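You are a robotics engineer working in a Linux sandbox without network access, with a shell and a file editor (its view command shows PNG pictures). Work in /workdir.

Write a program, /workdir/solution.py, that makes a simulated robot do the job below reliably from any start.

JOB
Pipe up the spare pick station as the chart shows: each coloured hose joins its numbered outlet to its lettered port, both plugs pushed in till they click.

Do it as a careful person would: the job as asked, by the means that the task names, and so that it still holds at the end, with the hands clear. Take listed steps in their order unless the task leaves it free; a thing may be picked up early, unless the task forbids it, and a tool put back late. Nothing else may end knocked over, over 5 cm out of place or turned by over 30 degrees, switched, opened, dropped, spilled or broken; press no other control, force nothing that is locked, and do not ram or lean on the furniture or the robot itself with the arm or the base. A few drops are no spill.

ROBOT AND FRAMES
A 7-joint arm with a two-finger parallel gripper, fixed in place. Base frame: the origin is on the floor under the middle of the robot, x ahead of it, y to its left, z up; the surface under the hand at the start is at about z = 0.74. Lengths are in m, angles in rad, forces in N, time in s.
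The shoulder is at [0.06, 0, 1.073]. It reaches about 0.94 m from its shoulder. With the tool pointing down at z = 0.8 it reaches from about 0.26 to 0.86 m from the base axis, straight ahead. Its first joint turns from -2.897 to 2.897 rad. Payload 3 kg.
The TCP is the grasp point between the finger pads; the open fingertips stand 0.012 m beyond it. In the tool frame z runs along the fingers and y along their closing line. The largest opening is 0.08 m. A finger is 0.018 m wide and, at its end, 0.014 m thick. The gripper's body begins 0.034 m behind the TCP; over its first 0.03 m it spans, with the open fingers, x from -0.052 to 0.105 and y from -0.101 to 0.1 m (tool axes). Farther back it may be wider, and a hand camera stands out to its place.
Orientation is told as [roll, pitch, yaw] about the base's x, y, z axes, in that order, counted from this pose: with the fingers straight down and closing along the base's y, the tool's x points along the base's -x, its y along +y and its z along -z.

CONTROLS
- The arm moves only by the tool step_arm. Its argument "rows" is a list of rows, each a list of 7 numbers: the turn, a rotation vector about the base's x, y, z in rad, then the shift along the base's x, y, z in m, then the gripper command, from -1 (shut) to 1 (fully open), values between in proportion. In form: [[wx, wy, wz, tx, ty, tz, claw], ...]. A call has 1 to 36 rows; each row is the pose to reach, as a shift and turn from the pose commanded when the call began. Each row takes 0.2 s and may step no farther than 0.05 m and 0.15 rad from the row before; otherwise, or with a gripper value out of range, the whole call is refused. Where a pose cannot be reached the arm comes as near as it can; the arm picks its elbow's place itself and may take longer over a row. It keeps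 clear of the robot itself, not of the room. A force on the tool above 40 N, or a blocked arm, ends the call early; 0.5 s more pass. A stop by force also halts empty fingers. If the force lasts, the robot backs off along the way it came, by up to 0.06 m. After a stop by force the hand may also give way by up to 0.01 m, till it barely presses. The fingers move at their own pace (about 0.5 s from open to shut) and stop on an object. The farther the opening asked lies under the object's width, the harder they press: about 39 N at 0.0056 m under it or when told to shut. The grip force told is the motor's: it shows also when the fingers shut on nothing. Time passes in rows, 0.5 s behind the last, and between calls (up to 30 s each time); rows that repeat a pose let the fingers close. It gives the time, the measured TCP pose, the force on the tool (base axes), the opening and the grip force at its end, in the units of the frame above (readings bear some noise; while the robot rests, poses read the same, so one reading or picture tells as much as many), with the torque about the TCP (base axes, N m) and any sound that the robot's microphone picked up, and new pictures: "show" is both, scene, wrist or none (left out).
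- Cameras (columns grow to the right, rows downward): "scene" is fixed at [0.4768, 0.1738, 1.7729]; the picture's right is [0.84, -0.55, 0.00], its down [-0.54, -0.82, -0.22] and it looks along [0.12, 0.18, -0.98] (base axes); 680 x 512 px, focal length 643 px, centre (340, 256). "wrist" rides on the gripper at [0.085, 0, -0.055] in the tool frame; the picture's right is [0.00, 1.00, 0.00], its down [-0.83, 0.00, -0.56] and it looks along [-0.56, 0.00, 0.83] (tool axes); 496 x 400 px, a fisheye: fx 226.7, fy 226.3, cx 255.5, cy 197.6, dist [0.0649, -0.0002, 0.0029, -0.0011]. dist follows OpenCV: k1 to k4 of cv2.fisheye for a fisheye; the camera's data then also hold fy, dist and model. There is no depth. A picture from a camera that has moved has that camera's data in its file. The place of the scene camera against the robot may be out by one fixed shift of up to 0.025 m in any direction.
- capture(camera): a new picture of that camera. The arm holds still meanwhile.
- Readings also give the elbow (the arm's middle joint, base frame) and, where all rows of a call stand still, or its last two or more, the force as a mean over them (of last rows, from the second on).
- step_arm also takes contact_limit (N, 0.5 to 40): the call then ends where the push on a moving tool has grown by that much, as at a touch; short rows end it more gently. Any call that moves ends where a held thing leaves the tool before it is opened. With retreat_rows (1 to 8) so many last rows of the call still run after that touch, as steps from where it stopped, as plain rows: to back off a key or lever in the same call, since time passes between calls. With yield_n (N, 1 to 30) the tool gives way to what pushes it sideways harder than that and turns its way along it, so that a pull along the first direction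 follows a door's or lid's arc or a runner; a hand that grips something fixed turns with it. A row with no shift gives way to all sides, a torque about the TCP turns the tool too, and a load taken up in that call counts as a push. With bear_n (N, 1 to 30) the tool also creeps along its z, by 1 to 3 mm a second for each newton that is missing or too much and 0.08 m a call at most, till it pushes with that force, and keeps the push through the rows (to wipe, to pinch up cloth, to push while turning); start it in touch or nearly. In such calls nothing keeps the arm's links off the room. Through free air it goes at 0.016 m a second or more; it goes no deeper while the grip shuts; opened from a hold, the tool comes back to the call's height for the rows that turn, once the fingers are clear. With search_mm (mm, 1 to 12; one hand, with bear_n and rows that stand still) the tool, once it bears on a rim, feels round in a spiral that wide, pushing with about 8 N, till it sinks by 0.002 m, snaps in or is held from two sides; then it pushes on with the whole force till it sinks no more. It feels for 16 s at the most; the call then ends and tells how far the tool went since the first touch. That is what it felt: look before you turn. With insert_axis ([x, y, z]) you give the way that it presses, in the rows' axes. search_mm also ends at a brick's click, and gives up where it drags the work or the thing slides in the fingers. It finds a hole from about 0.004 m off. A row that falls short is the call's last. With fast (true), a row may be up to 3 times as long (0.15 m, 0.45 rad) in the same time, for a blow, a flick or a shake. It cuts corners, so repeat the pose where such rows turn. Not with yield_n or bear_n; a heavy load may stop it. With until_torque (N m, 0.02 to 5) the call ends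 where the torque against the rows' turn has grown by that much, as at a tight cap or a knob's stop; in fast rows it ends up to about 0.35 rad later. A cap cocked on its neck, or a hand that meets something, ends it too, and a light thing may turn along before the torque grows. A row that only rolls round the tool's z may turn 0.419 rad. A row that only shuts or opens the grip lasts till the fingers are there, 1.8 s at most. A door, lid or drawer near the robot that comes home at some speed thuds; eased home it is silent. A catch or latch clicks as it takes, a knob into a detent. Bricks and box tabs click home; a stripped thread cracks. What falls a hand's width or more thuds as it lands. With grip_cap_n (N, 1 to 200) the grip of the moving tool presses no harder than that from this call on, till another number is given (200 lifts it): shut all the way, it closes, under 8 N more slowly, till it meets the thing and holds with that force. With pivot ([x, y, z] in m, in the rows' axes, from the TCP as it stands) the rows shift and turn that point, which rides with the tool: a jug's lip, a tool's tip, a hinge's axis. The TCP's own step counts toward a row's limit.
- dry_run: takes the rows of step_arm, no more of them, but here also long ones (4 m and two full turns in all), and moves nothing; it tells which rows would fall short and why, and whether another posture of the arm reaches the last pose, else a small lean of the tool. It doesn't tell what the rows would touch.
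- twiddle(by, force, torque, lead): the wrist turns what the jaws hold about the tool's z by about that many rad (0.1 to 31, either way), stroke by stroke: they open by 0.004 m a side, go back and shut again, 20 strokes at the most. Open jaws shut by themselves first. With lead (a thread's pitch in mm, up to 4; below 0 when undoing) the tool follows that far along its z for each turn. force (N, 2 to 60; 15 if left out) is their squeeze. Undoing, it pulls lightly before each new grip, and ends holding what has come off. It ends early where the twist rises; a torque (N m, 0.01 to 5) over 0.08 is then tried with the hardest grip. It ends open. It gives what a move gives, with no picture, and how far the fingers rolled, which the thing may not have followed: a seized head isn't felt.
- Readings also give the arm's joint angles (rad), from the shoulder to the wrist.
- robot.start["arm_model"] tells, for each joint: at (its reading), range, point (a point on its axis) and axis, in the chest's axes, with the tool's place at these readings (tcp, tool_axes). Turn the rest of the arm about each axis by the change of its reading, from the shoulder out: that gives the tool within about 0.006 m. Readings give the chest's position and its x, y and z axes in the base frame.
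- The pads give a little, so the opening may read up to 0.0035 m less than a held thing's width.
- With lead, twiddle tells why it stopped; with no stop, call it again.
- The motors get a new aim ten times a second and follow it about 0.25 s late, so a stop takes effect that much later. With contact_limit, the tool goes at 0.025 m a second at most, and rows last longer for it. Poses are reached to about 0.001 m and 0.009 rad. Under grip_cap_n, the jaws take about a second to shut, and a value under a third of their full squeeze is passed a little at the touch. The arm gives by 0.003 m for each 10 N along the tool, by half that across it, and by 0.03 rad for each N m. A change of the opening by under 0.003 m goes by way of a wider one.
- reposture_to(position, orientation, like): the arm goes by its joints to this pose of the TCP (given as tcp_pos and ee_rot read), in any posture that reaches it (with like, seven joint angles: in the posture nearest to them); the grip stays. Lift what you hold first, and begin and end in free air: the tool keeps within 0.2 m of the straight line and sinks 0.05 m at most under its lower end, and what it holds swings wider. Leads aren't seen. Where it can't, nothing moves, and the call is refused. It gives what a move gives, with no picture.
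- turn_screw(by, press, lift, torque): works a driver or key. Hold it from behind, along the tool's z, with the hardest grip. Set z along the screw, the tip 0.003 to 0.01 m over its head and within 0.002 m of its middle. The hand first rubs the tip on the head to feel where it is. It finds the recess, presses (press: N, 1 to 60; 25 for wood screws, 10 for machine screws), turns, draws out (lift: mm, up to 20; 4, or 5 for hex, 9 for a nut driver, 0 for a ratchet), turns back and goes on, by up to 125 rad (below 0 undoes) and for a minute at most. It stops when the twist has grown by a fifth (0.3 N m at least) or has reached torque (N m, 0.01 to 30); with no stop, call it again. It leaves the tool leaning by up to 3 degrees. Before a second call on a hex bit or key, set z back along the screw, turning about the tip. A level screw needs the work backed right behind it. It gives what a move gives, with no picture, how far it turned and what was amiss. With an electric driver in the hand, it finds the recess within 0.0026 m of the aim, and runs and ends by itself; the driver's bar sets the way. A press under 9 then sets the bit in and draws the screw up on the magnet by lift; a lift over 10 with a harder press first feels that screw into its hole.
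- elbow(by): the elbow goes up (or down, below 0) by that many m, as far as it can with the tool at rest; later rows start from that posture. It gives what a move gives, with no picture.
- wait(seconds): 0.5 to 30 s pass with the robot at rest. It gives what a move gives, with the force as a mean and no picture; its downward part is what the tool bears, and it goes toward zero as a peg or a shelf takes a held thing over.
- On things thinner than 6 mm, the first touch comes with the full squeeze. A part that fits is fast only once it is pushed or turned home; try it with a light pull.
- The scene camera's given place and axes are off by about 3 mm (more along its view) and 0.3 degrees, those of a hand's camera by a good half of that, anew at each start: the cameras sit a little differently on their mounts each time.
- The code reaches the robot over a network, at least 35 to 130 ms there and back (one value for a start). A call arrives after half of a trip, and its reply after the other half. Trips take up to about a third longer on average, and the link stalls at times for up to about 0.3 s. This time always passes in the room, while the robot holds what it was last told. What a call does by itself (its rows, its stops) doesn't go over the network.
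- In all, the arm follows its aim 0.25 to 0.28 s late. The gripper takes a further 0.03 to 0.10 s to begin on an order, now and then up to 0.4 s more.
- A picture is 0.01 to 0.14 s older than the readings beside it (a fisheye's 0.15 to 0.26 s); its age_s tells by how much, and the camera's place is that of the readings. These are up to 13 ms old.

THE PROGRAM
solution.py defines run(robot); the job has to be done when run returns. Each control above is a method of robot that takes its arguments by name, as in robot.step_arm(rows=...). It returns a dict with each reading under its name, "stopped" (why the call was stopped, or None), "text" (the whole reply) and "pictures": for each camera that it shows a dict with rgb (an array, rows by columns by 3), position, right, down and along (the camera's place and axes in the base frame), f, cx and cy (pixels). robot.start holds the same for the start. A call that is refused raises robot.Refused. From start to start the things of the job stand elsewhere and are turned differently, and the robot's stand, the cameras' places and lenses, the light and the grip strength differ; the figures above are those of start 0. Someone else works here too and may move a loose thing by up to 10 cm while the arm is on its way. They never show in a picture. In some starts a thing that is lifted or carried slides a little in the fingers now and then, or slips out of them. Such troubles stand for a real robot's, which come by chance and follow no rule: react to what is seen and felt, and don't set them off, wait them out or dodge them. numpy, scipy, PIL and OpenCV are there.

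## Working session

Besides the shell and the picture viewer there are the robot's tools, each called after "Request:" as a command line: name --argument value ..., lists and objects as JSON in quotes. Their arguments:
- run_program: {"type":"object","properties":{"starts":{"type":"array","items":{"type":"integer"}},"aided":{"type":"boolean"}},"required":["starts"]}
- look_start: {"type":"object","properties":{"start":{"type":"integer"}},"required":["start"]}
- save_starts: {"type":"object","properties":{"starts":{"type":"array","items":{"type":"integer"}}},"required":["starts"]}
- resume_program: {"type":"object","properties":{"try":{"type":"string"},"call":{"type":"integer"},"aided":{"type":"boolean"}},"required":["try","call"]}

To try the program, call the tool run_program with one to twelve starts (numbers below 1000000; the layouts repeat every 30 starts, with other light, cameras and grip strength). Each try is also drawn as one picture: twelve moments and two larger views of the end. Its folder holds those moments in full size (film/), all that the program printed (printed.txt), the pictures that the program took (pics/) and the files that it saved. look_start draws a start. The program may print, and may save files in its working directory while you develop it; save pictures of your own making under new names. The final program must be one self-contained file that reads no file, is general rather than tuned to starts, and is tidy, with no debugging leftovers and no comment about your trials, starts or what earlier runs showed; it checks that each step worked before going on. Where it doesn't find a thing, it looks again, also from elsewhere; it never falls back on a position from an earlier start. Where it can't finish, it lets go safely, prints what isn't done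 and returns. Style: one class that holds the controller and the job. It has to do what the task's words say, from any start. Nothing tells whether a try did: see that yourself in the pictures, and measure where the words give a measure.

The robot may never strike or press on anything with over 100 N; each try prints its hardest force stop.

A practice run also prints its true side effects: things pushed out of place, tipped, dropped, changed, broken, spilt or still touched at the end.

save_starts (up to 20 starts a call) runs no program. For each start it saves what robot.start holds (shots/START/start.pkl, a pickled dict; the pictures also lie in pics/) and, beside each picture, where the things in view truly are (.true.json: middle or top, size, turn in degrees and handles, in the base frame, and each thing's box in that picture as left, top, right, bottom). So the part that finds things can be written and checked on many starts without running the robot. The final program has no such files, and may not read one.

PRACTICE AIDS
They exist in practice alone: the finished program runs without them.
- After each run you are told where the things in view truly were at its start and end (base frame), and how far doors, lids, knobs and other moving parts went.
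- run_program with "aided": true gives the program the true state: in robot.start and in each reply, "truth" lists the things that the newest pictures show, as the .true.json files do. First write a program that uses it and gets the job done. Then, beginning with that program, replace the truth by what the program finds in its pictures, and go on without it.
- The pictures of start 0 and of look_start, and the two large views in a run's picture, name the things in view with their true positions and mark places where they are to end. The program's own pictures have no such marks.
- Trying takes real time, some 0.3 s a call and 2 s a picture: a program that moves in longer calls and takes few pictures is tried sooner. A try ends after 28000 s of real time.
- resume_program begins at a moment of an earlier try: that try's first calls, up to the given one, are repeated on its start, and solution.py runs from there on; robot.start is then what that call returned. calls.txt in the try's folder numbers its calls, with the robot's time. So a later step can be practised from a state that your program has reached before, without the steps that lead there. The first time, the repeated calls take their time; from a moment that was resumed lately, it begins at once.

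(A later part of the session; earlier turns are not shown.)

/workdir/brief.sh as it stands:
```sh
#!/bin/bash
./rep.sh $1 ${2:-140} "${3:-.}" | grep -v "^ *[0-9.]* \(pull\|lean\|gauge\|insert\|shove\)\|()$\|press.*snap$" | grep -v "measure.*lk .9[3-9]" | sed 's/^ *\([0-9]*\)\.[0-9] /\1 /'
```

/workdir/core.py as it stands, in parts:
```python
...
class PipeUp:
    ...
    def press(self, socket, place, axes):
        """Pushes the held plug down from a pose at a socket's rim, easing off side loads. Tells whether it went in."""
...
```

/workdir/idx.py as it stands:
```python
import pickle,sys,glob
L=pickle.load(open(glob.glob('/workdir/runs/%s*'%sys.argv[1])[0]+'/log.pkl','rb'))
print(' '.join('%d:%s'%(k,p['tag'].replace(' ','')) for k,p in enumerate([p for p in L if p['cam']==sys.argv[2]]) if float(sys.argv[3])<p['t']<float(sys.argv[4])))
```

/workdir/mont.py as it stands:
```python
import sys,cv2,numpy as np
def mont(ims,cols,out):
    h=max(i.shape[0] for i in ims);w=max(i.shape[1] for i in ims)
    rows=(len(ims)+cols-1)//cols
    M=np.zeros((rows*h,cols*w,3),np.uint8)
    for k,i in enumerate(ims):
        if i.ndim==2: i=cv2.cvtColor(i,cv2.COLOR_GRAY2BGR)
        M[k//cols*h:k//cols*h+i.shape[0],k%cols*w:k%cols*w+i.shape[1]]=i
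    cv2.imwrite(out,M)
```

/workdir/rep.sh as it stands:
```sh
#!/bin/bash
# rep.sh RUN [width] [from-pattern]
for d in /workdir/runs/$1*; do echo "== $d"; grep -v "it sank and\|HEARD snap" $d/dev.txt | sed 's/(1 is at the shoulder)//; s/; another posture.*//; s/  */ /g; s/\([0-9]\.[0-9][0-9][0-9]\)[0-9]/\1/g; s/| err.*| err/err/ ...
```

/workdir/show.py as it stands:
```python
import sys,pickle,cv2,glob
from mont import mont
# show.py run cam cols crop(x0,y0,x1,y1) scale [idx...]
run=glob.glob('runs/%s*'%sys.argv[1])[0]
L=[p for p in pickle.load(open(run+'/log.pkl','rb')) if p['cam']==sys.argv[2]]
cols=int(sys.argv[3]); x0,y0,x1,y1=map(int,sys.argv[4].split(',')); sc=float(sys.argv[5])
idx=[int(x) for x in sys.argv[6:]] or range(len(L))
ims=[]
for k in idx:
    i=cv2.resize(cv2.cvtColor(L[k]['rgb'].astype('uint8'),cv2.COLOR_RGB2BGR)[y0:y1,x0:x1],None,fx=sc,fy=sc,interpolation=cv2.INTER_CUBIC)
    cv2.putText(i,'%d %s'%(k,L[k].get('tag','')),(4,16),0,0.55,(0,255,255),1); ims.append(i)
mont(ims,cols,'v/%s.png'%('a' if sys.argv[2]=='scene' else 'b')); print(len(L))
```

```bash
cd /workdir; ./brief.sh 028 160
```

```text
== /workdir/runs/028_start0
40 (83 .948) [.581 .327 . ] [-.002 .001 -.001 .001 .001 -.001]
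40 ===== yellow D
45 plugs yellow .240 .030 (([ .216 -.086] [ .247 -.969]))
53 gap -.010 2.218
53 shift [ .275 -.1 ] [-. -1.] 90.000 (False 0) 0 3 .017 .182
75 plugs yellow .240 .030 (([ .276 -.097] [ .061 -.998]) ([.165 .146] [-.659 .752]))
85 gap .010 .182
100 carry True ([.311 .024 .8 ]) ([ .277 -.003 .752]) ([ .242 -. .749])
115 ===== green E
134 plugs green -.240 .030 (([-.342 .206] [-.018 1. ]) ([-.343 -.073] [-.018 -1. ]))
144 gap -.013 2.457
144 shift [-.305 . ] [-.574 -.819] 90.000 (False 0) 0 3 .009 .182
177 plugs green -.240 .030 (([-.305 -.001] [-.541 -.841]) ([-.347 .25 ] [-.732 .682]))
186 gap .010 .182
233 ===== green 3
236 plugs green .240 .030 (([ .254 -.042] [ .831 -.556]))
242 gap .006 .659
247 dry 11 row 8, 9, 10, 11 (row 8: the arm is stretched; short by .003 m and .087 rad; no clear posture reaches the la
247 dry 11 row 11 (row 11: the arm is stretched; short by .037 m and .0 rad; no clear posture reaches the last pose fro
247 dry 11 row 8, 9, 10, 11 (row 8: the arm is stretched; short by .004 m and .122 rad; no clear posture reaches the la
271 SHORT .020 .003 [ .39 1.41 .11 .42 .33 1.94 -2.51] 
274 ===== yellow 4
278 plugs yellow .240 .030 (([.243 .01 ] [ .895 -.445]))
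284 gap -.003 1.568
284 shift [ .28 -.043] [.999 .035] 90.000 (False 0) 0 3 .032 .224
299 plugs yellow .240 .030 (([ .276 -.042] [ .92 -.392]))
305 gap .010 .182
311 dry 10 row 7, 8, 9, 10 (row 7: the arm is stretched; short by .006 m and .157 rad; no clear posture reaches the las
311 dry 10 row 7, 8, 9, 10 (row 7: the arm is stretched; short by .004 m and .105 rad; no clear posture reaches the las
311 dry 11 row 8, 9, 10, 11 (row 8: the arm is stretched; short by .007 m and .209 rad; no clear posture reaches the la
311 dry 10 row 7, 8, 9, 10 (row 7: the arm is stretched; short by .002 m and .052 rad; no clear posture reaches the las
311 dry 11 row 8, 9, 10, 11 (row 8: the arm is stretched; short by .008 m and .227 rad; no clear posture reaches the la
331 SHORT .032 .013 [ .32 1.4 .16 .45 .3 1.91 -2.48] 
334 ===== black 5
349 plugs black -.240 .030 (([-.278 -.082] [-.442 -.897]))
358 measure black err [ 1.4 -.3 -2.2] yaw -1.4 z .743 pitch -1.3 lk 1.05
358 gap .007 .451
364 dry 14 row 10, 11, 12, 13, 14 (row 10: the arm is stretched; short by .062 m and .524 rad; no clear posture reaches
364 dry 13 row 9, 10, 11, 12, 13 (row 9: the arm is stretched; short by .065 m and .559 rad; no clear posture reaches t
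364 dry 14 row 10, 11, 12, 13, 14 (row 10: the arm is stretched; short by .061 m and .506 rad; no clear posture reaches
364 dry 14 row 9, 10, 11, 12, 13, 14 (row 9: the arm is stretched; short by .028 m and .209 rad; no clear posture reach
364 dry 14 row 10, 11, 12, 13, 14 (row 10: the arm is stretched; short by .059 m and .471 rad; no clear posture reaches
364 dry 14 row 9, 10, 11, 12, 13, 14 (row 9: the arm is stretched; short by .028 m and .227 rad; no clear posture reach
364 dry 14 row 10, 11, 12, 13, 14 (row 10: the arm is stretched; short by .054 m and .436 rad; no clear posture reaches
364 dry 14 row 9, 10, 11, 12, 13, 14 (row 9: the arm is stretched; short by .026 m and .209 rad; no clear posture reach
364 dry 14 row 10, 11, 12, 13, 14 (row 10: the arm is stretched; short by .056 m and .436 rad; no clear posture reaches
364 dry 14 row 9, 10, 11, 12, 13 (row 9: the arm is stretched; short by .023 m and .192 rad
364 dry 23 row 8, 9, 10, 11, 12, 13, 18, 19, 20, 21, 22, 23 (row 8: the arm is stretched; short by .03 m and .209 rad; 
364 dry 14 row 9, 10, 11, 12, 13 (row 9: the arm is stretched; short by .022 m and .175 rad
364 dry 13 row 8, 9, 10, 11 (row 8: the arm is stretched; short by .006 m and .035 rad
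390 plugs black -.240 .030 (([-.279 -.081] [-.459 -.889]))
399 measure black err [ 2.1 -.3 -1. ] yaw -1.0 z .745 pitch -.8 lk 1.04
399 gap .008 .434
407 dry 14 row 10, 11, 12, 13, 14 (row 10: the arm is stretched; short by .065 m and .559 rad; no clear posture reaches
407 dry 13 row 9, 10, 11, 12, 13 (row 9: the arm is stretched; short by .068 m and .611 rad; no clear posture reaches t
407 dry 14 row 10, 11, 12, 13, 14 (row 10: the arm is stretched; short by .064 m and .524 rad; no clear posture reaches
407 dry 14 row 9, 10, 11, 12, 13, 14 (row 9: the arm is stretched; short by .032 m and .262 rad; no clear posture reach
407 dry 14 row 10, 11, 12, 13, 14 (row 10: the arm is stretched; short by .063 m and .506 rad; no clear posture reaches
407 dry 14 row 9, 10, 11, 12, 13, 14 (row 9: the arm is stretched; short by .032 m and .244 rad; no clear posture reach
407 dry 14 row 10, 11, 12, 13, 14 (row 10: the arm is stretched; short by .06 m and .454 rad; no clear posture reaches 
407 dry 14 row 9, 10, 11, 12, 13, 14 (row 9: the arm is stretched; short by .03 m and .227 rad; no clear posture reache
407 dry 14 row 10, 11, 12, 13, 14 (row 10: the arm is stretched; short by .062 m and .471 rad; no clear posture reaches
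407 dry 14 row 9, 10, 11, 12, 13 (row 9: the arm is stretched; short by .029 m and .227 rad
407 dry 23 row 8, 9, 10, 11, 12, 13, 18, 19, 20, 21, 22, 23 (row 8: the arm is stretched; short by .032 m and .227 rad;
407 dry 14 row 9, 10, 11, 12, 13 (row 9: the arm is stretched; short by .024 m and .192 rad
407 dry 13 row 8, 9, 10, 11 (row 8: the arm is stretched; short by .023 m and .192 rad
407 dry 13 row 8, 9, 10, 11 (row 8: the arm is stretched; short by .019 m and .157 rad
407 dry 13 row 8, 9, 10, 11 (row 8: the arm is stretched; short by .013 m and .087 rad
407 dry 13 row 9, 10, 11 (row 9: the arm is stretched; short by .063 m and .541 rad
433 plugs black -.240 .030 (([-.279 -.081] [-.475 -.88 ]) ([-.16 .171] [.367 .93 ]))
443 measure black err [ 1.1 -.3 -.7] yaw -.9 z .745 pitch .2 lk 1.05
443 gap .007 .462
448 dry 14 row 10, 11, 12, 13, 14 (row 10: the arm is stretched; short by .063 m and .541 rad; no clear posture reaches
448 dry 14 row 10, 11, 12, 13, 14 (row 10: the arm is stretched; short by .065 m and .576 rad; no clear posture reaches
448 dry 14 row 10, 11, 12, 13, 14 (row 10: the arm is stretched; short by .061 m and .506 rad; no clear posture reaches
448 dry 14 row 9, 10, 11, 12, 13, 14 (row 9: the arm is stretched; short by .031 m and .262 rad; no clear posture reach
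448 dry 14 row 10, 11, 12, 13, 14 (row 10: the arm is stretched; short by .059 m and .489 rad; no clear posture reaches
448 dry 14 row 9, 10, 11, 12, 13, 14 (row 9: the arm is stretched; short by .029 m and .244 rad; no clear posture reach
448 dry 14 row 10, 11, 12, 13, 14 (row 10: the arm is stretched; short by .056 m and .454 rad; no clear posture reaches
448 dry 14 row 9, 10, 11, 12, 13, 14 (row 9: the arm is stretched; short by .027 m and .209 rad; no clear posture reach
448 dry 14 row 10, 11, 12, 13, 14 (row 10: the arm is stretched; short by .056 m and .471 rad; no clear posture reaches
448 dry 14 row 9, 10, 11, 12, 13 (row 9: the arm is stretched; short by .024 m and .192 rad
448 dry 23 row 8, 9, 10, 11, 12, 13, 18, 19, 20, 21, 22, 23 (row 8: joint 7 at its end ; short by 0
448 dry 14 row 9, 10, 11, 12, 13 (row 9: the arm is stretched; short by .022 m and .175 rad
448 dry 13 row 8, 9, 10, 11 (row 8: the arm is stretched; short by .018 m and .122 rad
448 dry 13 row 8, 9, 10, 11 (row 8: the arm is stretched; short by .014 m and .105 rad
448 dry 13 row 8, 9, 10, 11 (row 8: the arm is stretched; short by .006 m and .052 rad
448 dry 13 row 9, 10, 11 (row 9: the arm is stretched; short by .061 m and .506 rad
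472 plugs black -.240 .030 (([-.279 -.082] [-.466 -.885]) ([-.16 .17] [.373 .928]))
481 measure black err [ 2.2 -.1 -.9] yaw -1.1 z .745 pitch -.7 lk 1.05
481 gap .008 .438
487 dry 14 row 10, 11, 12, 13, 14 (row 10: the arm is stretched; short by .064 m and .541 rad; no clear posture reaches
487 dry 13 row 9, 10, 11, 12, 13 (row 9: the arm is stretched; short by .065 m and .559 rad; no clear posture reaches t
487 dry 14 row 10, 11, 12, 13, 14 (row 10: the arm is stretched; short by .062 m and .506 rad; no clear posture reaches
487 dry 14 row 9, 10, 11, 12, 13, 14 (row 9: the arm is stretched; short by .03 m and .244 rad; no clear posture reache
487 dry 14 row 10, 11, 12, 13, 14 (row 10: the arm is stretched; short by .057 m and .471 rad; no clear posture reaches
487 dry 14 row 9, 10, 11, 12, 13, 14 (row 9: the arm is stretched; short by .028 m and .209 rad; no clear posture reach
487 dry 14 row 10, 11, 12, 13, 14 (row 10: the arm is stretched; short by .057 m and .454 rad; no clear posture reaches
487 dry 14 row 9, 10, 11, 12, 13, 14 (row 9: the arm is stretched; short by .027 m and .209 rad; no clear posture reach
487 dry 14 row 10, 11, 12, 13, 14 (row 10: the arm is stretched; short by .057 m and .454 rad; no clear posture reaches
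487 dry 14 row 9, 10, 11, 12, 13 (row 9: the arm is stretched; short by .024 m and .192 rad
487 dry 23 row 8, 9, 10, 11, 12, 13, 18, 19, 20, 21, 22, 23 (row 8: joint 7 at its end ; short by 0
487 dry 14 row 9, 10, 11, 12, 13 (row 9: the arm is stretched; short by .023 m and .192 rad
487 dry 13 row 8, 9, 10, 11 (row 8: the arm is stretched; short by .019 m and .157 rad
487 dry 13 row 8, 9, 10, 11 (row 8: the arm is stretched; short by .014 m and .105 rad
487 dry 13 row 8, 9, 10, 11 (row 8: the arm is stretched; short by .007 m and .052 rad
487 dry 13 row 9, 10, 11 (row 9: the arm is stretched; short by .062 m and .524 rad
511 plugs black -.240 .030 (([-.279 -.081] [-.472 -.881]))
519 measure black err [ 1.5 .1 -.6] yaw -1.0 z .745 pitch -1.7 lk 1.04
519 gap .008 .435
524 dry 14 row 10, 11, 12, 13, 14 (row 10: the arm is stretched; short by .064 m and .559 rad; no clear posture reaches
524 dry 14 row 10, 11, 12, 13, 14 (row 10: the arm is stretched; short by .064 m and .559 rad; no clear posture reaches
524 dry 14 row 10, 11, 12, 13, 14 (row 10: the arm is stretched; short by .062 m and .524 rad; no clear posture reaches
524 dry 14 row 9, 10, 11, 12, 13, 14 (row 9: the arm is stretched; short by .032 m and .262 rad; no clear posture reach
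524 dry 14 row 10, 11, 12, 13, 14 (row 10: the arm is stretched; short by .061 m and .489 rad; no clear posture reaches
524 dry 14 row 9, 10, 11, 12, 13, 14 (row 9: the arm is stretched; short by .03 m and .227 rad; no clear posture reache
524 dry 14 row 10, 11, 12, 13, 14 (row 10: the arm is stretched; short by .056 m and .454 rad; no clear posture reaches
524 dry 14 row 9, 10, 11, 12, 13, 14 (row 9: the arm is stretched; short by .029 m and .227 rad; no clear posture reach
524 dry 14 row 10, 11, 12, 13, 14 (row 10: the arm is stretched; short by .061 m and .489 rad; no clear posture reaches
524 dry 14 row 9, 10, 11, 12, 13 (row 9: the arm is stretched; short by .024 m and .192 rad
524 dry 23 row 8, 9, 10, 11, 12, 13, 18, 19, 20, 21, 22, 23 (row 8: joint 7 at its end ; short by 0
550 plugs black -.240 .030 (([-.278 -.082] [-.457 -.889]))
559 measure black err [ 1.4 .3 -1. ] yaw -1.1 z .745 pitch .0 lk 1.04
559 gap .006 .587
565 dry 14 row 10, 11, 12, 13, 14 (row 10: the arm is stretched; short by .064 m and .541 rad; no clear posture reaches
565 dry 13 row 9, 10, 11, 12, 13 (row 9: the arm is stretched; short by .064 m and .541 rad; no clear posture reaches t
565 dry 14 row 10, 11, 12, 13, 14 (row 10: the arm is stretched; short by .061 m and .506 rad; no clear posture reaches
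565 dry 14 row 9, 10, 11, 12, 13, 14 (row 9: the arm is stretched; short by .029 m and .227 rad; no clear posture reach
565 dry 14 row 10, 11, 12, 13, 14 (row 10: the arm is stretched; short by .058 m and .471 rad; no clear posture reaches
565 dry 14 row 9, 10, 11, 12, 13, 14 (row 9: the arm is stretched; short by .028 m and .209 rad; no clear posture reach
565 dry 14 row 10, 11, 12, 13, 14 (row 10: the arm is stretched; short by .054 m and .436 rad; no clear posture reaches
565 dry 14 row 9, 10, 11, 12, 13, 14 (row 9: the arm is stretched; short by .024 m and .192 rad; no clear posture reach
565 dry 14 row 10, 11, 12, 13, 14 (row 10: the arm is stretched; short by .057 m and .454 rad; no clear posture reaches
565 dry 14 row 9, 10, 11, 12, 13 (row 9: the arm is stretched; short by .024 m and .192 rad
565 dry 23 row 8, 9, 10, 11, 12, 13, 18, 19, 20, 21, 22, 23 (row 8: joint 7 at its end ; short by 0
565 dry 14 row 9, 10, 11, 12, 13 (row 9: the arm is stretched; short by .021 m and .175 rad
565 dry 13 row 8, 9, 10, 11 (row 8: the arm is stretched; short by .004 m and .035 rad
590 plugs black -.240 .030 (([-.279 -.081] [-.476 -.88 ]) ([-.16 .17] [.369 .929]))
599 measure black err [ 1.8 .2 -.9] yaw -.9 z .745 pitch -1.4 lk 1.06
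599 gap .007 .530
604 dry 14 row 10, 11, 12, 13, 14 (row 10: the arm is stretched; short by .063 m and .541 rad; no clear posture reaches
604 dry 14 row 10, 11, 12, 13, 14 (row 10: the arm is stretched; short by .063 m and .541 rad; no clear posture reaches
604 dry 14 row 10, 11, 12, 13, 14 (row 10: the arm is stretched; short by .061 m and .506 rad; no clear posture reaches
604 dry 14 row 9, 10, 11, 12, 13, 14 (row 9: the arm is stretched; short by .033 m and .262 rad; no clear posture reach
604 dry 14 row 10, 11, 12, 13, 14 (row 10: the arm is stretched; short by .059 m and .489 rad; no clear posture reaches
604 dry 14 row 9, 10, 11, 12, 13, 14 (row 9: the arm is stretched; short by .029 m and .209 rad; no clear posture reach
604 dry 14 row 10, 11, 12, 13, 14 (row 10: the arm is stretched; short by .056 m and .454 rad; no clear posture reaches
604 dry 14 row 9, 10, 11, 12, 13, 14 (row 9: the arm is stretched; short by .027 m and .209 rad; no clear posture reach
604 dry 14 row 10, 11, 12, 13, 14 (row 10: the arm is stretched; short by .056 m and .454 rad; no clear posture reaches
604 dry 14 row 9, 10, 11, 12, 13 (row 9: the arm is stretched; short by .024 m and .192 rad
604 dry 23 row 8, 9, 10, 11, 12, 13, 18, 19, 20, 21, 22, 23 (row 8: the arm is stretched; short by .03 m and .209 rad; 
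604 dry 14 row 9, 10, 11, 12, 13 (row 9: the arm is stretched; short by .022 m and .175 rad
604 dry 13 row 8, 9, 10, 11 (row 8: the arm is stretched; short by .019 m and .122 rad
604 dry 13 row 8, 9, 10, 11 (row 8: the arm is stretched; short by .014 m and .105 rad
604 dry 13 row 8, 9, 10, 11 (row 8: the arm is stretched; short by .007 m and .052 rad
604 dry 13 row 9, 10, 11 (row 9: the arm is stretched; short by .06 m and .506 rad
607 seated DE34
== /workdir/runs/028_start21
36 (81 .969) [.511 .257 . ] [ .003 -. .002 .001 -.003 -.002]
36 ===== yellow D
40 plugs yellow .240 .030 (([.184 .171] [-.202 .979]) ([ .238 -.104] [ .212 -.977]))
50 gap -.003 1.553
50 shift [ .305 -.1 ] [-. -1.] 90.000 (False 0) 0 3 .035 .182
68 plugs yellow .240 .030 (([.196 .144] [-.649 .761]) ([ .304 -.101] [ .056 -.998]))
77 gap .010 .182
92 carry True ([.261 .141 .796]) ([.241 .118 .752]) ([.201 .093 .752])
108 ===== green E
124 plugs green -.240 .030 (([-.214 .264] [-.076 .997]) ([-.183 -.013] [ .2 -.98]))
134 gap -.010 2.180
138 hose ([-.189 .022 .743] [-.199 .051 .743] [-.209 .079 .741] [-.212 .109 .741])
< truncated lines 173-236 >
... ===== yellow D
46 plugs yellow .240 .030 (([ .219 -.083] [ .109 -.994]) ([.193 .195] [-.1 .995]))
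55 gap -.012 2.393
55 shift [ .23 -.04] [-.259 -.966] 90.000 (False 0) 0 3 .008 .182
75 plugs yellow .240 .030 (([ .233 -.042] [-.237 -.971]) ([.188 .213] [-.597 .802]))
85 gap .010 .182
119 ===== green E
132 plugs green -.240 .030 (([-.352 .022] [-.377 -.926]) ([-.25 .283] [.296 .955]))
140 gap -.013 2.457
140 shift [-.29 -.1 ] [-.574 -.819] 90.000 (False 0) -.007 3 .008 .182
172 plugs green -.240 .030 (([-.297 .171] [-.365 .931]) ([-.288 -.103] [-.398 -.917]))
180 gap .010 .182
218 ===== green 3
221 plugs green .240 .030 (([.265 .019] [ .999 -.032]))
226 measure green err [ 1.3 -.6 -.5] yaw -44.2 z .746 pitch 5.5 lk .91
226 gap .010 .182
240 plugs green .240 .030 (([.265 .02 ] [ .997 -.071]))
246 measure green err [ 1.1 -.3 .1] yaw -58.2 z .745 pitch 6.0 lk .92
246 gap .010 .182
261 plugs green .240 .030 (([.265 .02 ] [ .989 -.146]))
266 gap .010 .182
279 plugs green .240 .030 (([.265 .022] [ .997 -.078]))
285 gap .010 .182
297 plugs green .240 .030 (([.266 .021] [ .996 -.09 ]))
302 gap .031 .000
317 carry True ([ .11 -.049 .801])
338 press 4/1.3[ 0 -3 10] 4/1.3[ 1 -1 8] 4/1.6[-2 -2 7] 8/1.9[-1 -5 15] 4/2.2[1 0 4] 8/5.4[2 2 2] 11/9.2[3 3 3] 14/10.2[ 2 0 11] 18/10.4[ 2 -3 17] 20/10.6[ 2
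356 press 4/2.4[-1 -2 5] 8/2.6[-1 -4 12] 4/2.9[1 0 3] 8/6.6[3 2 3] 11/9.5[3 2 4] 14/10.0[ 3 0 10] 18/10.2[ 2 -3 17] 20/10.5[ 2 -1 21]
368 press 4/4.4[0 1 1] 8/5.4[2 2 3] 11/7.5[2 4 4] 14/9.6[3 4 7] 18/9.6[ 2 0 14] 20/9.7[ 2 -1 18]
379 press 4/3.6[1 0 3] 8/6.7[3 2 3] 11/8.9[5 2 6] 14/10.0[ 4 0 12] 18/10.0[ 1 -1 18] 20/10.1[ 2 -1 22]
391 press 4/3.5[0 0 2] 8/6.7[2 3 5] 11/8.7[3 5 6] 14/10.5[ 2 4 10] 18/10.5[ 3 -2 18] 20/10.6[ 1 -2 23]
402 press 4/2.9[0 0 0] 8/7.3[0 0 0] 11/10.1[0 1 4] 14/10.2[ 0 -2 11] 18/10.2[ 0 -3 18] 20/10.8[-1 -2 23]
416 press 4/3.5[ 0 -1 0] 8/7.2[0 0 0] 11/10.5[2 1 2] 14/10.6[ 1 0 10] 18/10.6[ 0 -5 17] 20/10.7[-1 -3 21]
428 press 4/3.1[0 0 3] 8/3.5[1 0 9] 11/7.8[4 2 9] 14/10.5[7 3 8] 18/10.6[ 5 2 14] 20/10.7[ 4 -1 19]
439 press 4/3.3[1 0 3] 8/5.7[0 1 9] 11/7.5[4 5 7] 14/9.3[4 6 8] 18/10.3[ 3 3 13] 20/10.4[ 3 -1 20]
450 press 4/3.9[0 0 0] 8/8.2[0 0 0] 11/10.2[0 0 1] 14/10.2[-1 0 11] 18/10.3[ 0 -4 18] 20/10.4[-1 -2 22]
462 press 4/3.4[-1 -1 2] 8/3.8[-2 -2 10] 11/3.9[-3 -4 17] 14/8.9[-5 -8 19] 18/13.4[-5 -8 15] 20/13.4[-5 -6 18]
485 plugs green .240 .030 (([ .295 -.042] [ .918 -.397]))
491 gap .010 .703
503 carry True ([ .11 -.05 .801])
523 press 4/0.4[-1 -2 10] 4/0.1[-1 -1 8] 4/0.8[ 1 -1 7] 4/4.0[2 2 2] 8/6.6[2 3 1] 11/10.0[2 3 2] 14/10.5[2 2 7] 18/10.6[ 1 -2 17] 20/10.6[ 0 0 20]
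544 ===== yellow 4
548 plugs yellow .240 .030 (([.228 .095] [.947 .322]))
553 gap .017 .000
564 carry True ([ .07 -.049 .801])
579 ===== black 5
594 plugs black -.240 .030 (([-.279 .166] [.116 .993]) ([-.339 -.106] [-.26 -.965]))
603 measure black err [ 1. -. -.7] yaw -1.4 z .745 pitch -2.4 lk 1.04
603 gap -.013 2.457
603 shift [-.305 -.1 ] [-.574 -.819] 90.000 (False 0) 0 3 .009 .182
633 plugs black -.240 .030 (([-.305 -.101] [-.513 -.859]) ([-.279 .17 ] [-.278 .961]))
642 measure black err [ 1.3 .2 -.4] yaw -1.3 z .745 pitch .4 lk 1.05
642 gap .010 .182
647 dry 14 row 10, 11, 12 (row 10: the arm is stretched; short by .037 m and .332 rad
647 dry 15 row 10, 11, 12, 13 (row 10: the arm is stretched; short by .003 m and .017 rad
647 dry 14 row 10, 11, 12 (row 10: the arm is stretched; short by .033 m and .297 rad
647 dry 14 row 10, 11, 12 (row 10: the arm is stretched; short by .063 m and .593 rad
647 dry 14 row 10, 11, 12, 13 (row 10: the arm is stretched; short by .028 m and .209 rad
647 dry 14 row 10, 11, 12 (row 10: the arm is stretched; short by .062 m and .576 rad
647 dry 14 row 10, 11, 12, 13 (row 10: the arm is stretched; short by .02 m and .157 rad
647 dry 14 row 10, 11, 12 (row 10: the arm is stretched; short by .056 m and .541 rad
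647 dry 14 row 10, 11, 12, 13 (row 10: the arm is stretched; short by .022 m and .175 rad
647 dry 14 row 10, 11, 12 (row 10: the arm is stretched; short by .05 m and .454 rad
647 dry 14 row 10, 11, 12, 13 (row 10: the arm is stretched; short by .024 m and .192 rad
647 dry 14 row 10, 11, 12 (row 10: the arm is stretched; short by .042 m and .401 rad
647 dry 22 row 8, 9, 10, 11, 16, 20, 21 (row 8: joint 7 at its end ; short by .03 m and .209 rad;
647 dry 13 row 10 (row 10: the arm is stretched; short by .047 m and .419 rad
673 plugs black -.240 .030 (([-.305 -.102] [-.49 -.872]) ([-.278 .169] [-.279 .96 ]))
681 measure black err [ 1.6 .3 -.4] yaw -1.5 z .745 pitch -2.2 lk 1.03
681 gap .010 .182
686 dry 14 row 10, 11, 12 (row 10: the arm is stretched; short by .036 m and .314 rad
686 dry 15 row 10, 11, 12, 13 (row 10: the arm is stretched; short by .003 m and .017 rad
686 dry 14 row 10, 11, 12 (row 10: the arm is stretched; short by .031 m and .297 rad
686 dry 14 row 10, 11, 12 (row 10: the arm is stretched; short by .063 m and .593 rad
686 dry 14 row 10, 11, 12, 13 (row 10: the arm is stretched; short by .025 m and .192 rad
686 dry 14 row 10, 11, 12 (row 10: the arm is stretched; short by .061 m and .576 rad
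686 dry 14 row 10, 11, 12, 13 (row 10: the arm is stretched; short by .02 m and .157 rad
686 dry 14 row 10, 11, 12 (row 10: the arm is stretched; short by .056 m and .524 rad
686 dry 14 row 10, 11, 12, 13 (row 10: the arm is stretched; short by .021 m and .175 rad
686 dry 14 row 10, 11, 12 (row 10: the arm is stretched; short by .049 m and .436 rad
686 dry 14 row 10, 11, 12, 13 (row 10: the arm is stretched; short by .023 m and .175 rad
711 plugs black -.240 .030 (([-.303 -.102] [-.469 -.883]) ([-.278 .169] [-.281 .96 ]))
720 measure black err [ 1.2 .7 -.5] yaw -1.2 z .745 pitch -1.1 lk 1.02
720 gap .010 .182
725 dry 14 row 10, 11, 12 (row 10: the arm is stretched; short by .037 m and .332 rad
725 dry 15 row 10, 11, 12, 13 (row 10: the arm is stretched; short by .004 m and .017 rad
725 dry 14 row 10, 11, 12 (row 10: the arm is stretched; short by .032 m and .262 rad
725 dry 14 row 9, 10, 11, 12 (row 9: the arm is stretched; short by .003 m and .017 rad
725 dry 14 row 10, 11, 12, 13 (row 10: the arm is stretched; short by .028 m and .209 rad
725 dry 14 row 10, 11, 12 (row 10: the arm is stretched; short by .062 m and .576 rad
725 dry 14 row 10, 11, 12, 13 (row 10: the arm is stretched; short by .021 m and .175 rad
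725 dry 14 row 10, 11, 12 (row 10: the arm is stretched; short by .056 m and .524 rad
725 dry 14 row 10, 11, 12, 13 (row 10: the arm is stretched; short by .022 m and .175 rad
725 dry 14 row 10, 11, 12 (row 10: the arm is stretched; short by .05 m and .454 rad
725 dry 14 row 10, 11, 12, 13 (row 10: the arm is stretched; short by .026 m and .192 rad
725 dry 14 row 10, 11, 12, 13, 14 (row 10: the arm is stretched; short by .044 m and .384 rad
725 dry 22 row 8, 9, 10, 11, 16, 20, 21 (row 8: joint 7 at its end ; short by .027 m and .192 rad
725 dry 13 row 10 (row 10: the arm is stretched; short by .053 m and .471 rad
748 plugs black -.240 .030 (([-.302 -.103] [-.464 -.886]) ([-.278 .169] [-.283 .959]))
756 measure black err [ .7 .1 -.1] yaw -1.3 z .745 pitch -.5 lk 1.04
756 gap .010 .182
762 dry 14 row 10, 11, 12 (row 10: the arm is stretched; short by .036 m and .314 rad
762 dry 14 row 9, 10, 11, 12 (row 9: the arm is stretched; short by .003 m and .017 rad
762 dry 14 row 10, 11, 12 (row 10: the arm is stretched; short by .031 m and .262 rad
762 dry 14 row 10, 11, 12 (row 10: the arm is stretched; short by .063 m and .576 rad
762 dry 14 row 10, 11, 12 (row 10: the arm is stretched; short by .027 m and .209 rad
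762 dry 14 row 10, 11, 12 (row 10: the arm is stretched; short by .06 m and .559 rad
762 dry 14 row 10, 11, 12, 13 (row 10: the arm is stretched; short by .02 m and .157 rad
762 dry 14 row 10, 11, 12 (row 10: the arm is stretched; short by .056 m and .524 rad
762 dry 14 row 10, 11, 12, 13 (row 10: the arm is stretched; short by .021 m and .175 rad
762 dry 14 row 10, 11, 12 (row 10: the arm is stretched; short by .05 m and .454 rad
762 dry 14 row 10, 11, 12, 13 (row 10: the arm is stretched; short by .023 m and .175 rad
762 dry 14 row 10, 11, 12 (row 10: the arm is stretched; short by .039 m and .349 rad
762 dry 22 row 8, 9, 10, 11, 17, 18, 19, 20, 21, 22 (row 8: joint 7 at its end ; short by .028 m a
762 dry 13 row 9, 10, 11 (row 9: the arm is stretched; short by .029 m and .244 rad
762 dry 13 row 9, 10, 11 (row 9: the arm is stretched; short by .008 m and .052 rad
762 dry 13 row 10, 11, 12, 13 (row 10: the arm is stretched; short by .047 m and .401 rad
762 dry 13 row 10 (row 10: the arm is stretched; short by .016 m and .122 rad
789 plugs black -.240 .030 (([-.302 -.103] [-.445 -.896]) ([-.279 .17 ] [-.278 .961]))
799 measure black err [ 1.2 .4 -.3] yaw -.7 z .745 pitch -1.9 lk 1.02
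799 gap .010 .182
805 dry 14 row 10, 11, 12 (row 10: the arm is stretched; short by .04 m and .349 rad
805 dry 14 row 9, 10, 11, 12 (row 9: the arm is stretched; short by .005 m and .035 rad
805 dry 14 row 10, 11, 12, 13 (row 10: the arm is stretched; short by .035 m and .314 rad
805 dry 14 row 9, 10, 11, 12 (row 9: the arm is stretched; short by .004 m and .035 rad
805 dry 14 row 10, 11, 12, 13 (row 10: the arm is stretched; short by .029 m and .227 rad
805 dry 14 row 10, 11, 12 (row 10: the arm is stretched; short by .062 m and .576 rad
805 dry 14 row 10, 11, 12, 13 (row 10: the arm is stretched; short by .022 m and .175 rad
805 dry 14 row 10, 11, 12 (row 10: the arm is stretched; short by .056 m and .524 rad
805 dry 14 row 10, 11, 12, 13 (row 10: the arm is stretched; short by .026 m and .192 rad
805 dry 14 row 10, 11, 12 (row 10: the arm is stretched; short by .051 m and .454 rad
805 dry 14 row 10, 11, 12, 13 (row 10: the arm is stretched; short by .028 m and .209 rad
805 dry 14 row 10, 11, 12 (row 10: the arm is stretched; short by .044 m and .384 rad
805 dry 22 row 8, 9, 10, 11, 16, 20, 21 (row 8: joint 7 at its end ; short by .033 m and .227 rad
827 plugs black -.240 .030 (([-.301 -.103] [-.433 -.901]) ([-.278 .17 ] [-.268 .963]))
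836 measure black err [ .9 -.2 -.3] yaw -1.4 z .745 pitch -.8 lk 1.02
836 gap .010 .182
841 dry 14 row 10, 11, 12 (row 10: the arm is stretched; short by .037 m and .332 rad
841 dry 14 row 9, 10, 11, 12 (row 9: the arm is stretched; short by .004 m and .017 rad
841 dry 14 row 10, 11, 12 (row 10: the arm is stretched; short by .032 m and .244 rad
841 dry 14 row 10, 11, 12 (row 10: the arm is stretched; short by .063 m and .576 rad
841 dry 14 row 10, 11, 12, 13 (row 10: the arm is stretched; short by .027 m and .209 rad
841 dry 14 row 10, 11, 12 (row 10: the arm is stretched; short by .06 m and .559 rad
841 dry 14 row 10, 11, 12, 13 (row 10: the arm is stretched; short by .021 m and .175 rad
841 dry 14 row 10, 11, 12 (row 10: the arm is stretched; short by .056 m and .524 rad
841 dry 14 row 10, 11, 12, 13 (row 10: the arm is stretched; short by .021 m and .175 rad
841 dry 14 row 10, 11, 12 (row 10: the arm is stretched; short by .051 m and .489 rad
841 dry 14 row 10, 11, 12, 13 (row 10: the arm is stretched; short by .023 m and .175 rad
841 dry 14 row 10, 11, 12 (row 10: the arm is stretched; short by .039 m and .349 rad
841 dry 22 row 8, 9, 10, 11, 17, 18, 19, 20, 21, 22 (row 8: joint 7 at its end ; short by .03 m an
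841 dry 13 row 9, 10, 11 (row 9: the arm is stretched; short by .029 m and .244 rad
841 dry 13 row 10 (row 10: the arm is stretched; short by .046 m and .419 rad
845 seated DE34
== /workdir/runs/028_start8
39 (86 .949) [.476 .151 .001] [ .001 .001 -.002 .005 -.003 -.002]
39 ===== yellow D
44 plugs yellow .240 .030 (([.177 .167] [-.071 .997]) ([ .194 -.112] [ .071 -.997]))
55 gap -.005 1.751
55 shift [ .275 -.1 ] [-. -1.] 90.000 (False 0) .007 3 .010 .182
75 plugs yellow .240 .030 (([.182 .153] [-.576 .817]) ([ .275 -.101] [ .052 -.999]))
86 gap .010 .182
102 carry True () ([.28 .028 .751]) ([.239 .028 .751])
116 ===== green E
134 plugs green -.240 .030 (([-.306 .191] [.089 .996]) ([-.335 -.087] [-.128 -.992]))
144 gap -.013 2.457
144 shift [-.245 -.04 ] [ .574 -.819] 90.000 (False 0) 0 3 .009 .182
180 plugs green -.240 .030 (([-.309 .212] [.251 .968]) ([-.247 -.04 ] [ .557 -.83 ]))
192 gap .010 .182
219 carry True () ([.297 .004 .751]) ([.27 .001 .751])
237 ===== green 3
241 plugs green .240 .030 (([.264 .009] [ .984 -.177]))
247 gap .010 .182
262 carry True ([ .111 -.051 .801])
278 ===== yellow 4
282 plugs yellow .240 .030 (([.24 .05] [ .99 -.144]))
288 gap .022 .000
301 carry True ([ .07 -.05 .801])
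315 ===== black 5
330 plugs black -.240 .030 (([-.269 .163] [.037 .999]) ([-.281 -.116] [-.043 -.999]))
340 measure black err [ .4 -.8 -.5] yaw -1.1 z .745 pitch -.5 lk 1.03
340 gap .010 .182
345 dry 12 row 9 (row 9: the arm is stretched; short by .021 m and .157 rad
345 dry 12 row 9, 10, 11, 12 (row 9: the arm is stretched; short by .035 m and .279 rad
345 dry 13 row 10 (row 10: the arm is stretched; short by .031 m and .209 rad
345 dry 12 row 9 (row 9: the arm is stretched; short by .044 m and .349 rad
345 dry 24 row 11, 12, 13, 14, 15, 16, 17, 18, 19, 20, 21, 22, 23, 24 (row 11: joint 7 at its end ;
345 dry 13 row 10, 11 (row 10: the arm is stretched; short by .055 m and .471 rad
345 dry 23 row 10, 11, 16 (row 10: joint 7 at its end ; short by .045 m and .384 rad; another pos
345 dry 13 row 10, 11 (row 10: the arm is stretched; short by .051 m and .454 rad
345 dry 13 row 10 (row 10: the arm is stretched; short by .046 m and .384 rad
345 dry 13 row 10 (row 10: the arm is stretched; short by .04 m and .332 rad
345 dry 13 row 10 (row 10: the arm is stretched; short by .031 m and .244 rad
345 dry 13 row 10 (row 10: the arm is stretched; short by .018 m and .122 rad
366 carry True () ([ .201 -.091 .751]) ([ .186 -.07 .748])
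383 ===== black C
386 plugs black .240 .030 (([ .213 -.082] [ .925 -.379]))
394 gap -.015 2.621
394 shift [ .277 -.022] [ .94 -.342] 90.000 (False 0) 0 3 .025 .289
410 plugs black .240 .030 (([ .243 -.018] [ .993 -.12 ]))
416 measure black err [ .4 -.5 .6] yaw -2.0 z .746 pitch 1.5 lk .90
416 gap -.004 1.668
416 shift [ .277 -.022] [ .94 -.342] 90.000 (False 0) 0 3 .047 .289
431 plugs black .240 .030 (([ .256 -.021] [ .987 -.162]))
437 measure black err [-.1 .3 -.5] yaw -2.1 z .745 pitch -1.1 lk .91
437 gap -.001 1.345
437 shift [ .277 -.022] [ .94 -.342] 90.000 (False 0) 0 3 .047 .289
451 plugs black .240 .030 (([ .258 -.021] [ .995 -.103]))
458 gap -.001 1.351
458 shift [ .277 -.022] [ .94 -.342] 90.000 (False 0) 0 3 .047 .289
472 plugs black .240 .030 (([ .256 -.022] [ .997 -.077]))
477 gap -.001 1.351
477 shift [ .277 -.022] [ .94 -.342] 90.000 (False 0) 0 3 .047 .289
496 plugs black .240 .030 (([ .26 -.02] [ .992 -.126]))
501 gap -.001 1.351
501 shift [ .277 -.022] [ .94 -.342] 90.000 (False 0) 0 3 .047 .289
516 plugs black .240 .030 (([ .258 -.022] [ .983 -.185]))
522 measure black err [.3 . .4] yaw -2.0 z .746 pitch .9 lk .89
522 gap .003 1.000
522 shift [ .277 -.022] [ .94 -.342] 90.000 (False 0) 0 3 .047 .289
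535 seated DE345
```

```bash
cd /workdir; cat > brief.sh <<'EOF'
#!/bin/bash
./rep.sh $1 ${2:-140} "${3:-.}" | grep -v "^ *[0-9.]* \(pull\|lean\|gauge\|insert\|shove\)\|()$\|press.*snap$" | grep -v "measure.*lk \(.9\|1\.\)" | sed 's/^ *\([0-9]*\)\.[0-9]* /\1 /' | awk '$2=="dry"{n++;next} {if(n)printf "(dry x%d) ",n; n=0; print}' | head -${4:-70}
EOF
./brief.sh 028_start21 130 "green E" 60; ./rep.sh 028_start26 130 "green 3" | grep -v "press\|pull\|dry" | sed -n '2,28p'; python idx.py 028_start26 wrist 220 345
```

```text
== /workdir/runs/028_start21
108 ===== green E
124 plugs green -.240 .030 (([-.214 .264] [-.076 .997]) ([-.183 -.013] [ .2 -.98]))
134 gap -.010 2.180
138 hose ([-.189 .022 .743] [-.199 .051 .743] [-.209 .079 .741] [-.212 .109 .741])
138 shift [-.26 -.1 ] [ .259 -.966] 75.000 (False .250) -.067 3 .009 .182
166 plugs green -.240 .030 (([-.252 .166] [.435 .901]) ([-.234 -.087] [ .677 -.736]))
176 gap .028 .831
195 carry True () ([ .271 -.037 .751]) ([ .273 -.037 .751])
205 press 4/2.0[-1 2 5] 8/4.8[0 2 5] 11/6.3[-1 0 12] 14/8.0[-1 0 17] 18/11.1[-1 0 16] 20/12.6[-2 -1 19]
232 ===== green 3
237 plugs green .240 .030 (([ .282 -.037] [ .855 -.518]))
242 gap .031 .694
255 carry True ([ .111 -.05 .802])
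269 ===== yellow 4
273 plugs yellow .240 .030 (([.212 .104] [.982 .188]))
278 gap .020 .000
287 carry True ([ .07 -.049 .803])
311 press 4/0.5[-2 -3 10] 4/0.5[-1 -1 7] 8/0.6[ 0 -4 17] 4/1.2[-1 -2 8] 4/0.4[-1 -3 9] 4/2.8[-1 -3 4] 8/4.8[-1 -3 8] 11/5.3[-2 
318 ===== black 5
332 plugs black -.240 .030 (([-.255 .249] [-.009 1. ]) ([-.244 -.028] [ .065 -.998]))
341 gap .010 .182
361 carry True ([ .289 -.165 .799]) ([ .182 -.118 .752]) ([ .169 -.107 .753])
375 ===== black C
402 plugs black .100 .130 (([ .15 -.125] [.937 .349]))
410 gap .003 .949
426 carry True ([.08 .05 .808])
445 press 4/0.6[-2 0 9] 4/0.4[-1 1 8] 4/1.7[-1 1 9] 4/4.8[ 0 -2 1] 8/6.6[ 2 -2 2] 11/9.4[ 2 -3 2] 14/10.7[ 2 -3 8] 18/10.9[ 1 -
459 press 4/0.7[-3 0 9] 4/4.2[0 0 0] 8/6.3[ 0 -4 3] 11/9.2[ 0 -6 4] 14/9.4[-1 -4 13] 18/9.6[-1 -4 19] 20/11.0[-2 -2 25]
471 press 4/3.9[0 0 0] 8/7.1[0 0 0] 11/10.0[ 1 -1 3] 14/10.2[-1 -2 15] 18/10.2[-1 0 20] 20/11.0[-1 -1 27]
482 press 4/4.1[0 0 0] 8/7.2[0 0 0] 11/9.4[ 1 -4 7] 14/9.5[-1 -3 15] 18/9.8[-2 -3 22] 20/10.9[-1 -1 26]
494 press 4/2.8[-1 -1 0] 8/8.0[0 0 1] 11/10.2[ 0 -2 3] 14/10.4[-1 -3 11] 18/10.5[-1 -2 20] 20/10.7[-2 -1 25]
506 press 4/4.1[0 0 0] 8/7.2[0 0 0] 11/11.4[ 0 -1 0] 14/12.4[ 0 -3 4] 18/14.5[ 2 -5 7] 20/16.4[ 2 -7 10]
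516 press 4/4.3[0 0 0] 8/7.4[-1 0 0] 11/10.8[ 0 -1 1] 14/13.9[ 0 -3 4] 18/15.8[ 2 -4 7] 20/17.4[ 3 -6 9]
528 press 4/3.7[0 0 0] 8/7.1[0 0 0] 11/9.7[-1 -3 5] 14/9.9[-3 -4 12] 18/10.0[-1 -3 20] 20/10.8[-1 -1 26]
539 press 4/4.2[-1 0 0] 8/6.6[-1 0 0] 11/10.2[-1 0 5] 14/10.4[-1 -2 15] 18/10.4[ 0 -1 23] 20/11.3[-2 -1 27]
550 press 4/3.8[0 0 0] 8/8.0[0 0 0] 11/10.2[0 0 0] 14/14.7[0 0 0] 18/15.3[ 1 -5 8] 20/17.2[ 2 -6 10]
562 press 4/3.7[0 0 1] 8/7.4[ 0 -1 2] 11/9.0[ 3 -4 8] 14/10.0[ 3 -4 13] 18/10.2[ 0 -3 23] 20/10.4[-2 -4 30]
573 press 4/4.1[0 0 0] 8/7.2[0 0 0] 11/11.4[0 0 0] 14/14.0[0 0 1] 18/15.3[ 1 -3 6] 20/16.5[ 1 -4 11]
585 press 4/3.4[0 0 0] 8/7.2[0 0 0] 11/11.3[-1 0 0] 14/14.2[ 0 -1 2] 18/15.5[ 0 -4 10] 20/16.5[ 0 -5 13]
591 STOP stopped in row 3: the force on the tool passed its limit at 40 N (the readings are from after the stop); the c
593 press 4/4.4[0 0 0] 8/6.4[0 0 0] 11/9.4[-1 -5 10]
612 plugs black .240 .030 (([ .229 -.07 ] [ .993 -.119]))
617 gap -.009 2.113
617 shift [ .241 -.085] [ .766 -.643] 90.000 (False 0) 0 3 .036 .711
632 plugs black .240 .030 (([ .206 -.077] [ 1. -.007]))
639 gap -.003 1.578
639 shift [ .241 -.085] [ .766 -.643] 90.000 (False 0) 0 3 .021 .711
654 plugs black .240 .030 (([ .208 -.077] [ .999 -.036]))
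661 gap -.004 1.630
661 shift [ .241 -.085] [ .766 -.643] 90.000 (False 0) 0 3 .021 .711
679 plugs black .240 .030 (([ .205 -.079] [ 1. -.02]))
686 measure black err [ .6 .6 -2.2] yaw -.4 z .743 pitch .7 lk .89
686 gap -.003 1.566
686 shift [ .241 -.085] [ .766 -.643] 90.000 (False 0) 0 3 .021 .711
701 plugs black .240 .030 (([ .208 -.076] [ .999 -.035]))
707 measure black err [ .4 .3 -1.4] yaw -.9 z .744 pitch 2.2 lk .89
707 gap -.003 1.606
707 shift [ .241 -.085] [ .766 -.643] 90.000 (False 0) 0 3 .021 .711
723 plugs black .240 .030 (([ .223 -.08 ] [ .98 -.198]))
 218.8 ===== green 3
 221.8 plugs green .240 .030 (([.265 .019] [ .999 -.032]))
 226.4 measure green err [ 1.3 -.6 -.5] yaw -44.2 z .746 pitch 5.5 lk .91
 226.4 gap .010 .182
 240.3 plugs green .240 .030 (([.265 .02 ] [ .997 -.071]))
 246.7 measure green err [ 1.1 -.3 .1] yaw -58.2 z .745 pitch 6.0 lk .92
 246.7 gap .010 .182
 261.9 plugs green .240 .030 (([.265 .02 ] [ .989 -.146]))
 266.8 measure green err [1.2 .3 .5] yaw -89.9 z .746 pitch 6.5 lk .93
 266.8 gap .010 .182
 279.3 plugs green .240 .030 (([.265 .022] [ .997 -.078]))
 285.6 measure green err [ 1. -.1 .7] yaw -3.5 z .746 pitch 5.8 lk .93
 285.6 gap .010 .182
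 297.8 plugs green .240 .030 (([.266 .021] [ .996 -.09 ]))
 302.4 measure green err [.7 . .5] yaw -4.8 z .747 pitch -14.6 lk .94
 302.4 gap .031 .000
 311.0 gauge green -.000 .607 true shift [.3 .1 1.4] w .009 tilt 91
 311.0 lean 45
 317.6 carry True ([ .11 -.049 .801])
 317.6 gauge green -.000 .406 true shift [ .6 -. 1.8] w .009 tilt 18
 342.2 gauge green -.000 .366 true shift [-.2 .3 -. ] w .009 tilt 25
 358.8 gauge green -.000 .305 true shift [ .3 .4 -. ] w .009 tilt 31
 369.5 gauge green .000 .292 true shift [ .3 -.4 -.1] w .009 tilt 32
 381.4 gauge green .000 .272 true shift [ .1 .4 -.2] w .009 tilt 33
 393.2 gauge green -.000 .257 true shift [-.2 -.1 -.5] w .009 tilt 34
 406.3 gauge green -.000 .275 true shift [ .2 -.3 -.5] w .009 tilt 33
 418.2 gauge green -.000 .282 true shift [ .3 .5 -. ] w .009 tilt 33
25:overlook222 26:close_views225 27:close_views226 28:overlook240 29:close_views244 30:close_views247 31:overlook262 32:close_views265 33:close_views267 34:overlook279 35:close_views283 36:close_views286 37:overlook298 38:close_views301 39:close_views302 40:gauge311 41:gauge318 42:gauge342
```

```bash
cd /workdir; python show.py 028_start26 wrist 4 130,130,370,330 1.3 26 27 38 39 40 41 42 43; awk '$1>226 && $1<241' runs/028_start26/calls_dev.txt | cut -c1-150; ./rep.sh 028_start21 130 "black C" | grep -v "press\|pull\|dry" | sed -n '2,12p'; grep gauge runs/02[78]*/dev.txt | awk '{print $(NF-2), $NF}' | awk '$2<60{printf "%s/%s ", substr($1,4),$2}'
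```

```text
98
 226.4 5 [0.257 0.074 0.844] F [-0.2, -0.1, -0.3] w 0.0194 q [ 0.3   0.74  0.01  1.61 -0.37  0.72 -1.74] {}
 229.2 5 [0.258 0.018 0.795] F [-0.19, 0.05, -0.03] w 0.0194 q [ 0.77  0.8  -0.48  1.84 -0.97  0.52 -0.99] {}
 230.8 5 [0.259 0.02  0.763] F [1.4, -1.1, 12.2] w 0.0194 q [ 0.77  0.89 -0.48  1.79 -0.99  0.49 -0.92] {}
 231.8 2 [0.259 0.02  0.763] F [1.51, -1.52, 12.29] w 0.0194 q [ 0.77  0.89 -0.48  1.79 -0.99  0.49 -0.92] {}
 232.9 3 [0.257 0.019 0.806] F [0.4, 0.4, 0.4] w 0.0194 q [ 0.77  0.78 -0.48  1.85 -0.98  0.54 -0.99] {}
 235.8 7 [0.257 0.02  1.041] F [-0.01, -0.08, 0.26] w 0.0194 q [ 0.8   0.32 -0.46  1.89 -0.86  0.84 -1.36] {}
 240.3 6 [0.234 0.029 0.971] F [0.0, 0.8, 1.1] w 0.0194 q [ 0.44  0.38 -0.1   1.88 -0.55  0.76 -1.63] {}
 375.6 ===== black C
 382.1 plugs black .240 .030 ()
 392.1 plugs black -.240 .030 ()
 402.4 plugs black .100 .130 (([ .15 -.125] [.937 .349]))
 410.4 measure black err [.1 .3 .4] yaw 10.4 z .754 pitch -34.9 lk .98
 410.4 gap .003 .949
 415.7 gauge black .002 .808 true shift [ 3.2 .3 -.6] w .010 tilt 61
 419.2 gauge black .001 .794 true shift [ 1.4 .5 -1.4] w .010 tilt 58
 419.2 lean 290
 426.3 carry True ([.08 .05 .808])
 426.3 gauge black .000 .852 true shift [ .7 .4 -1.8] w .010 tilt 6
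101/3 101/2 102/5 100/10 096/12 105/2 104/1 102/1 102/8 104/0 100/1 096/13 099/16 106/2 098/4 103/3 103/2 109/0 104/1 103/0 101/3 102/1 104/3 104/5 104/1 101/1 104/1 108/6 100/3 101/1 101/1 102/2 105/2 098/6 107/3 101/3 105/3 104/2 104/0 104/3 103/1 100/8 103/1 103/5 102/3 098/4 099/1 098/5 107/6 102/11 108/4 101/13 103/5 103/58 102/6 102/18 100/28 100/30 100/37 100/38 100/38 100/38 100/42 103/44 103/44 103/45 103/45 103/45 103/1 103/3 097/18 097/25 097/31 097/32 097/33 097/34 099/33 098/33 098/33 098/33 098/33 098/55 100/11 102/11 103/7 105/2 101/1 100/1 099/1 100/0 
```

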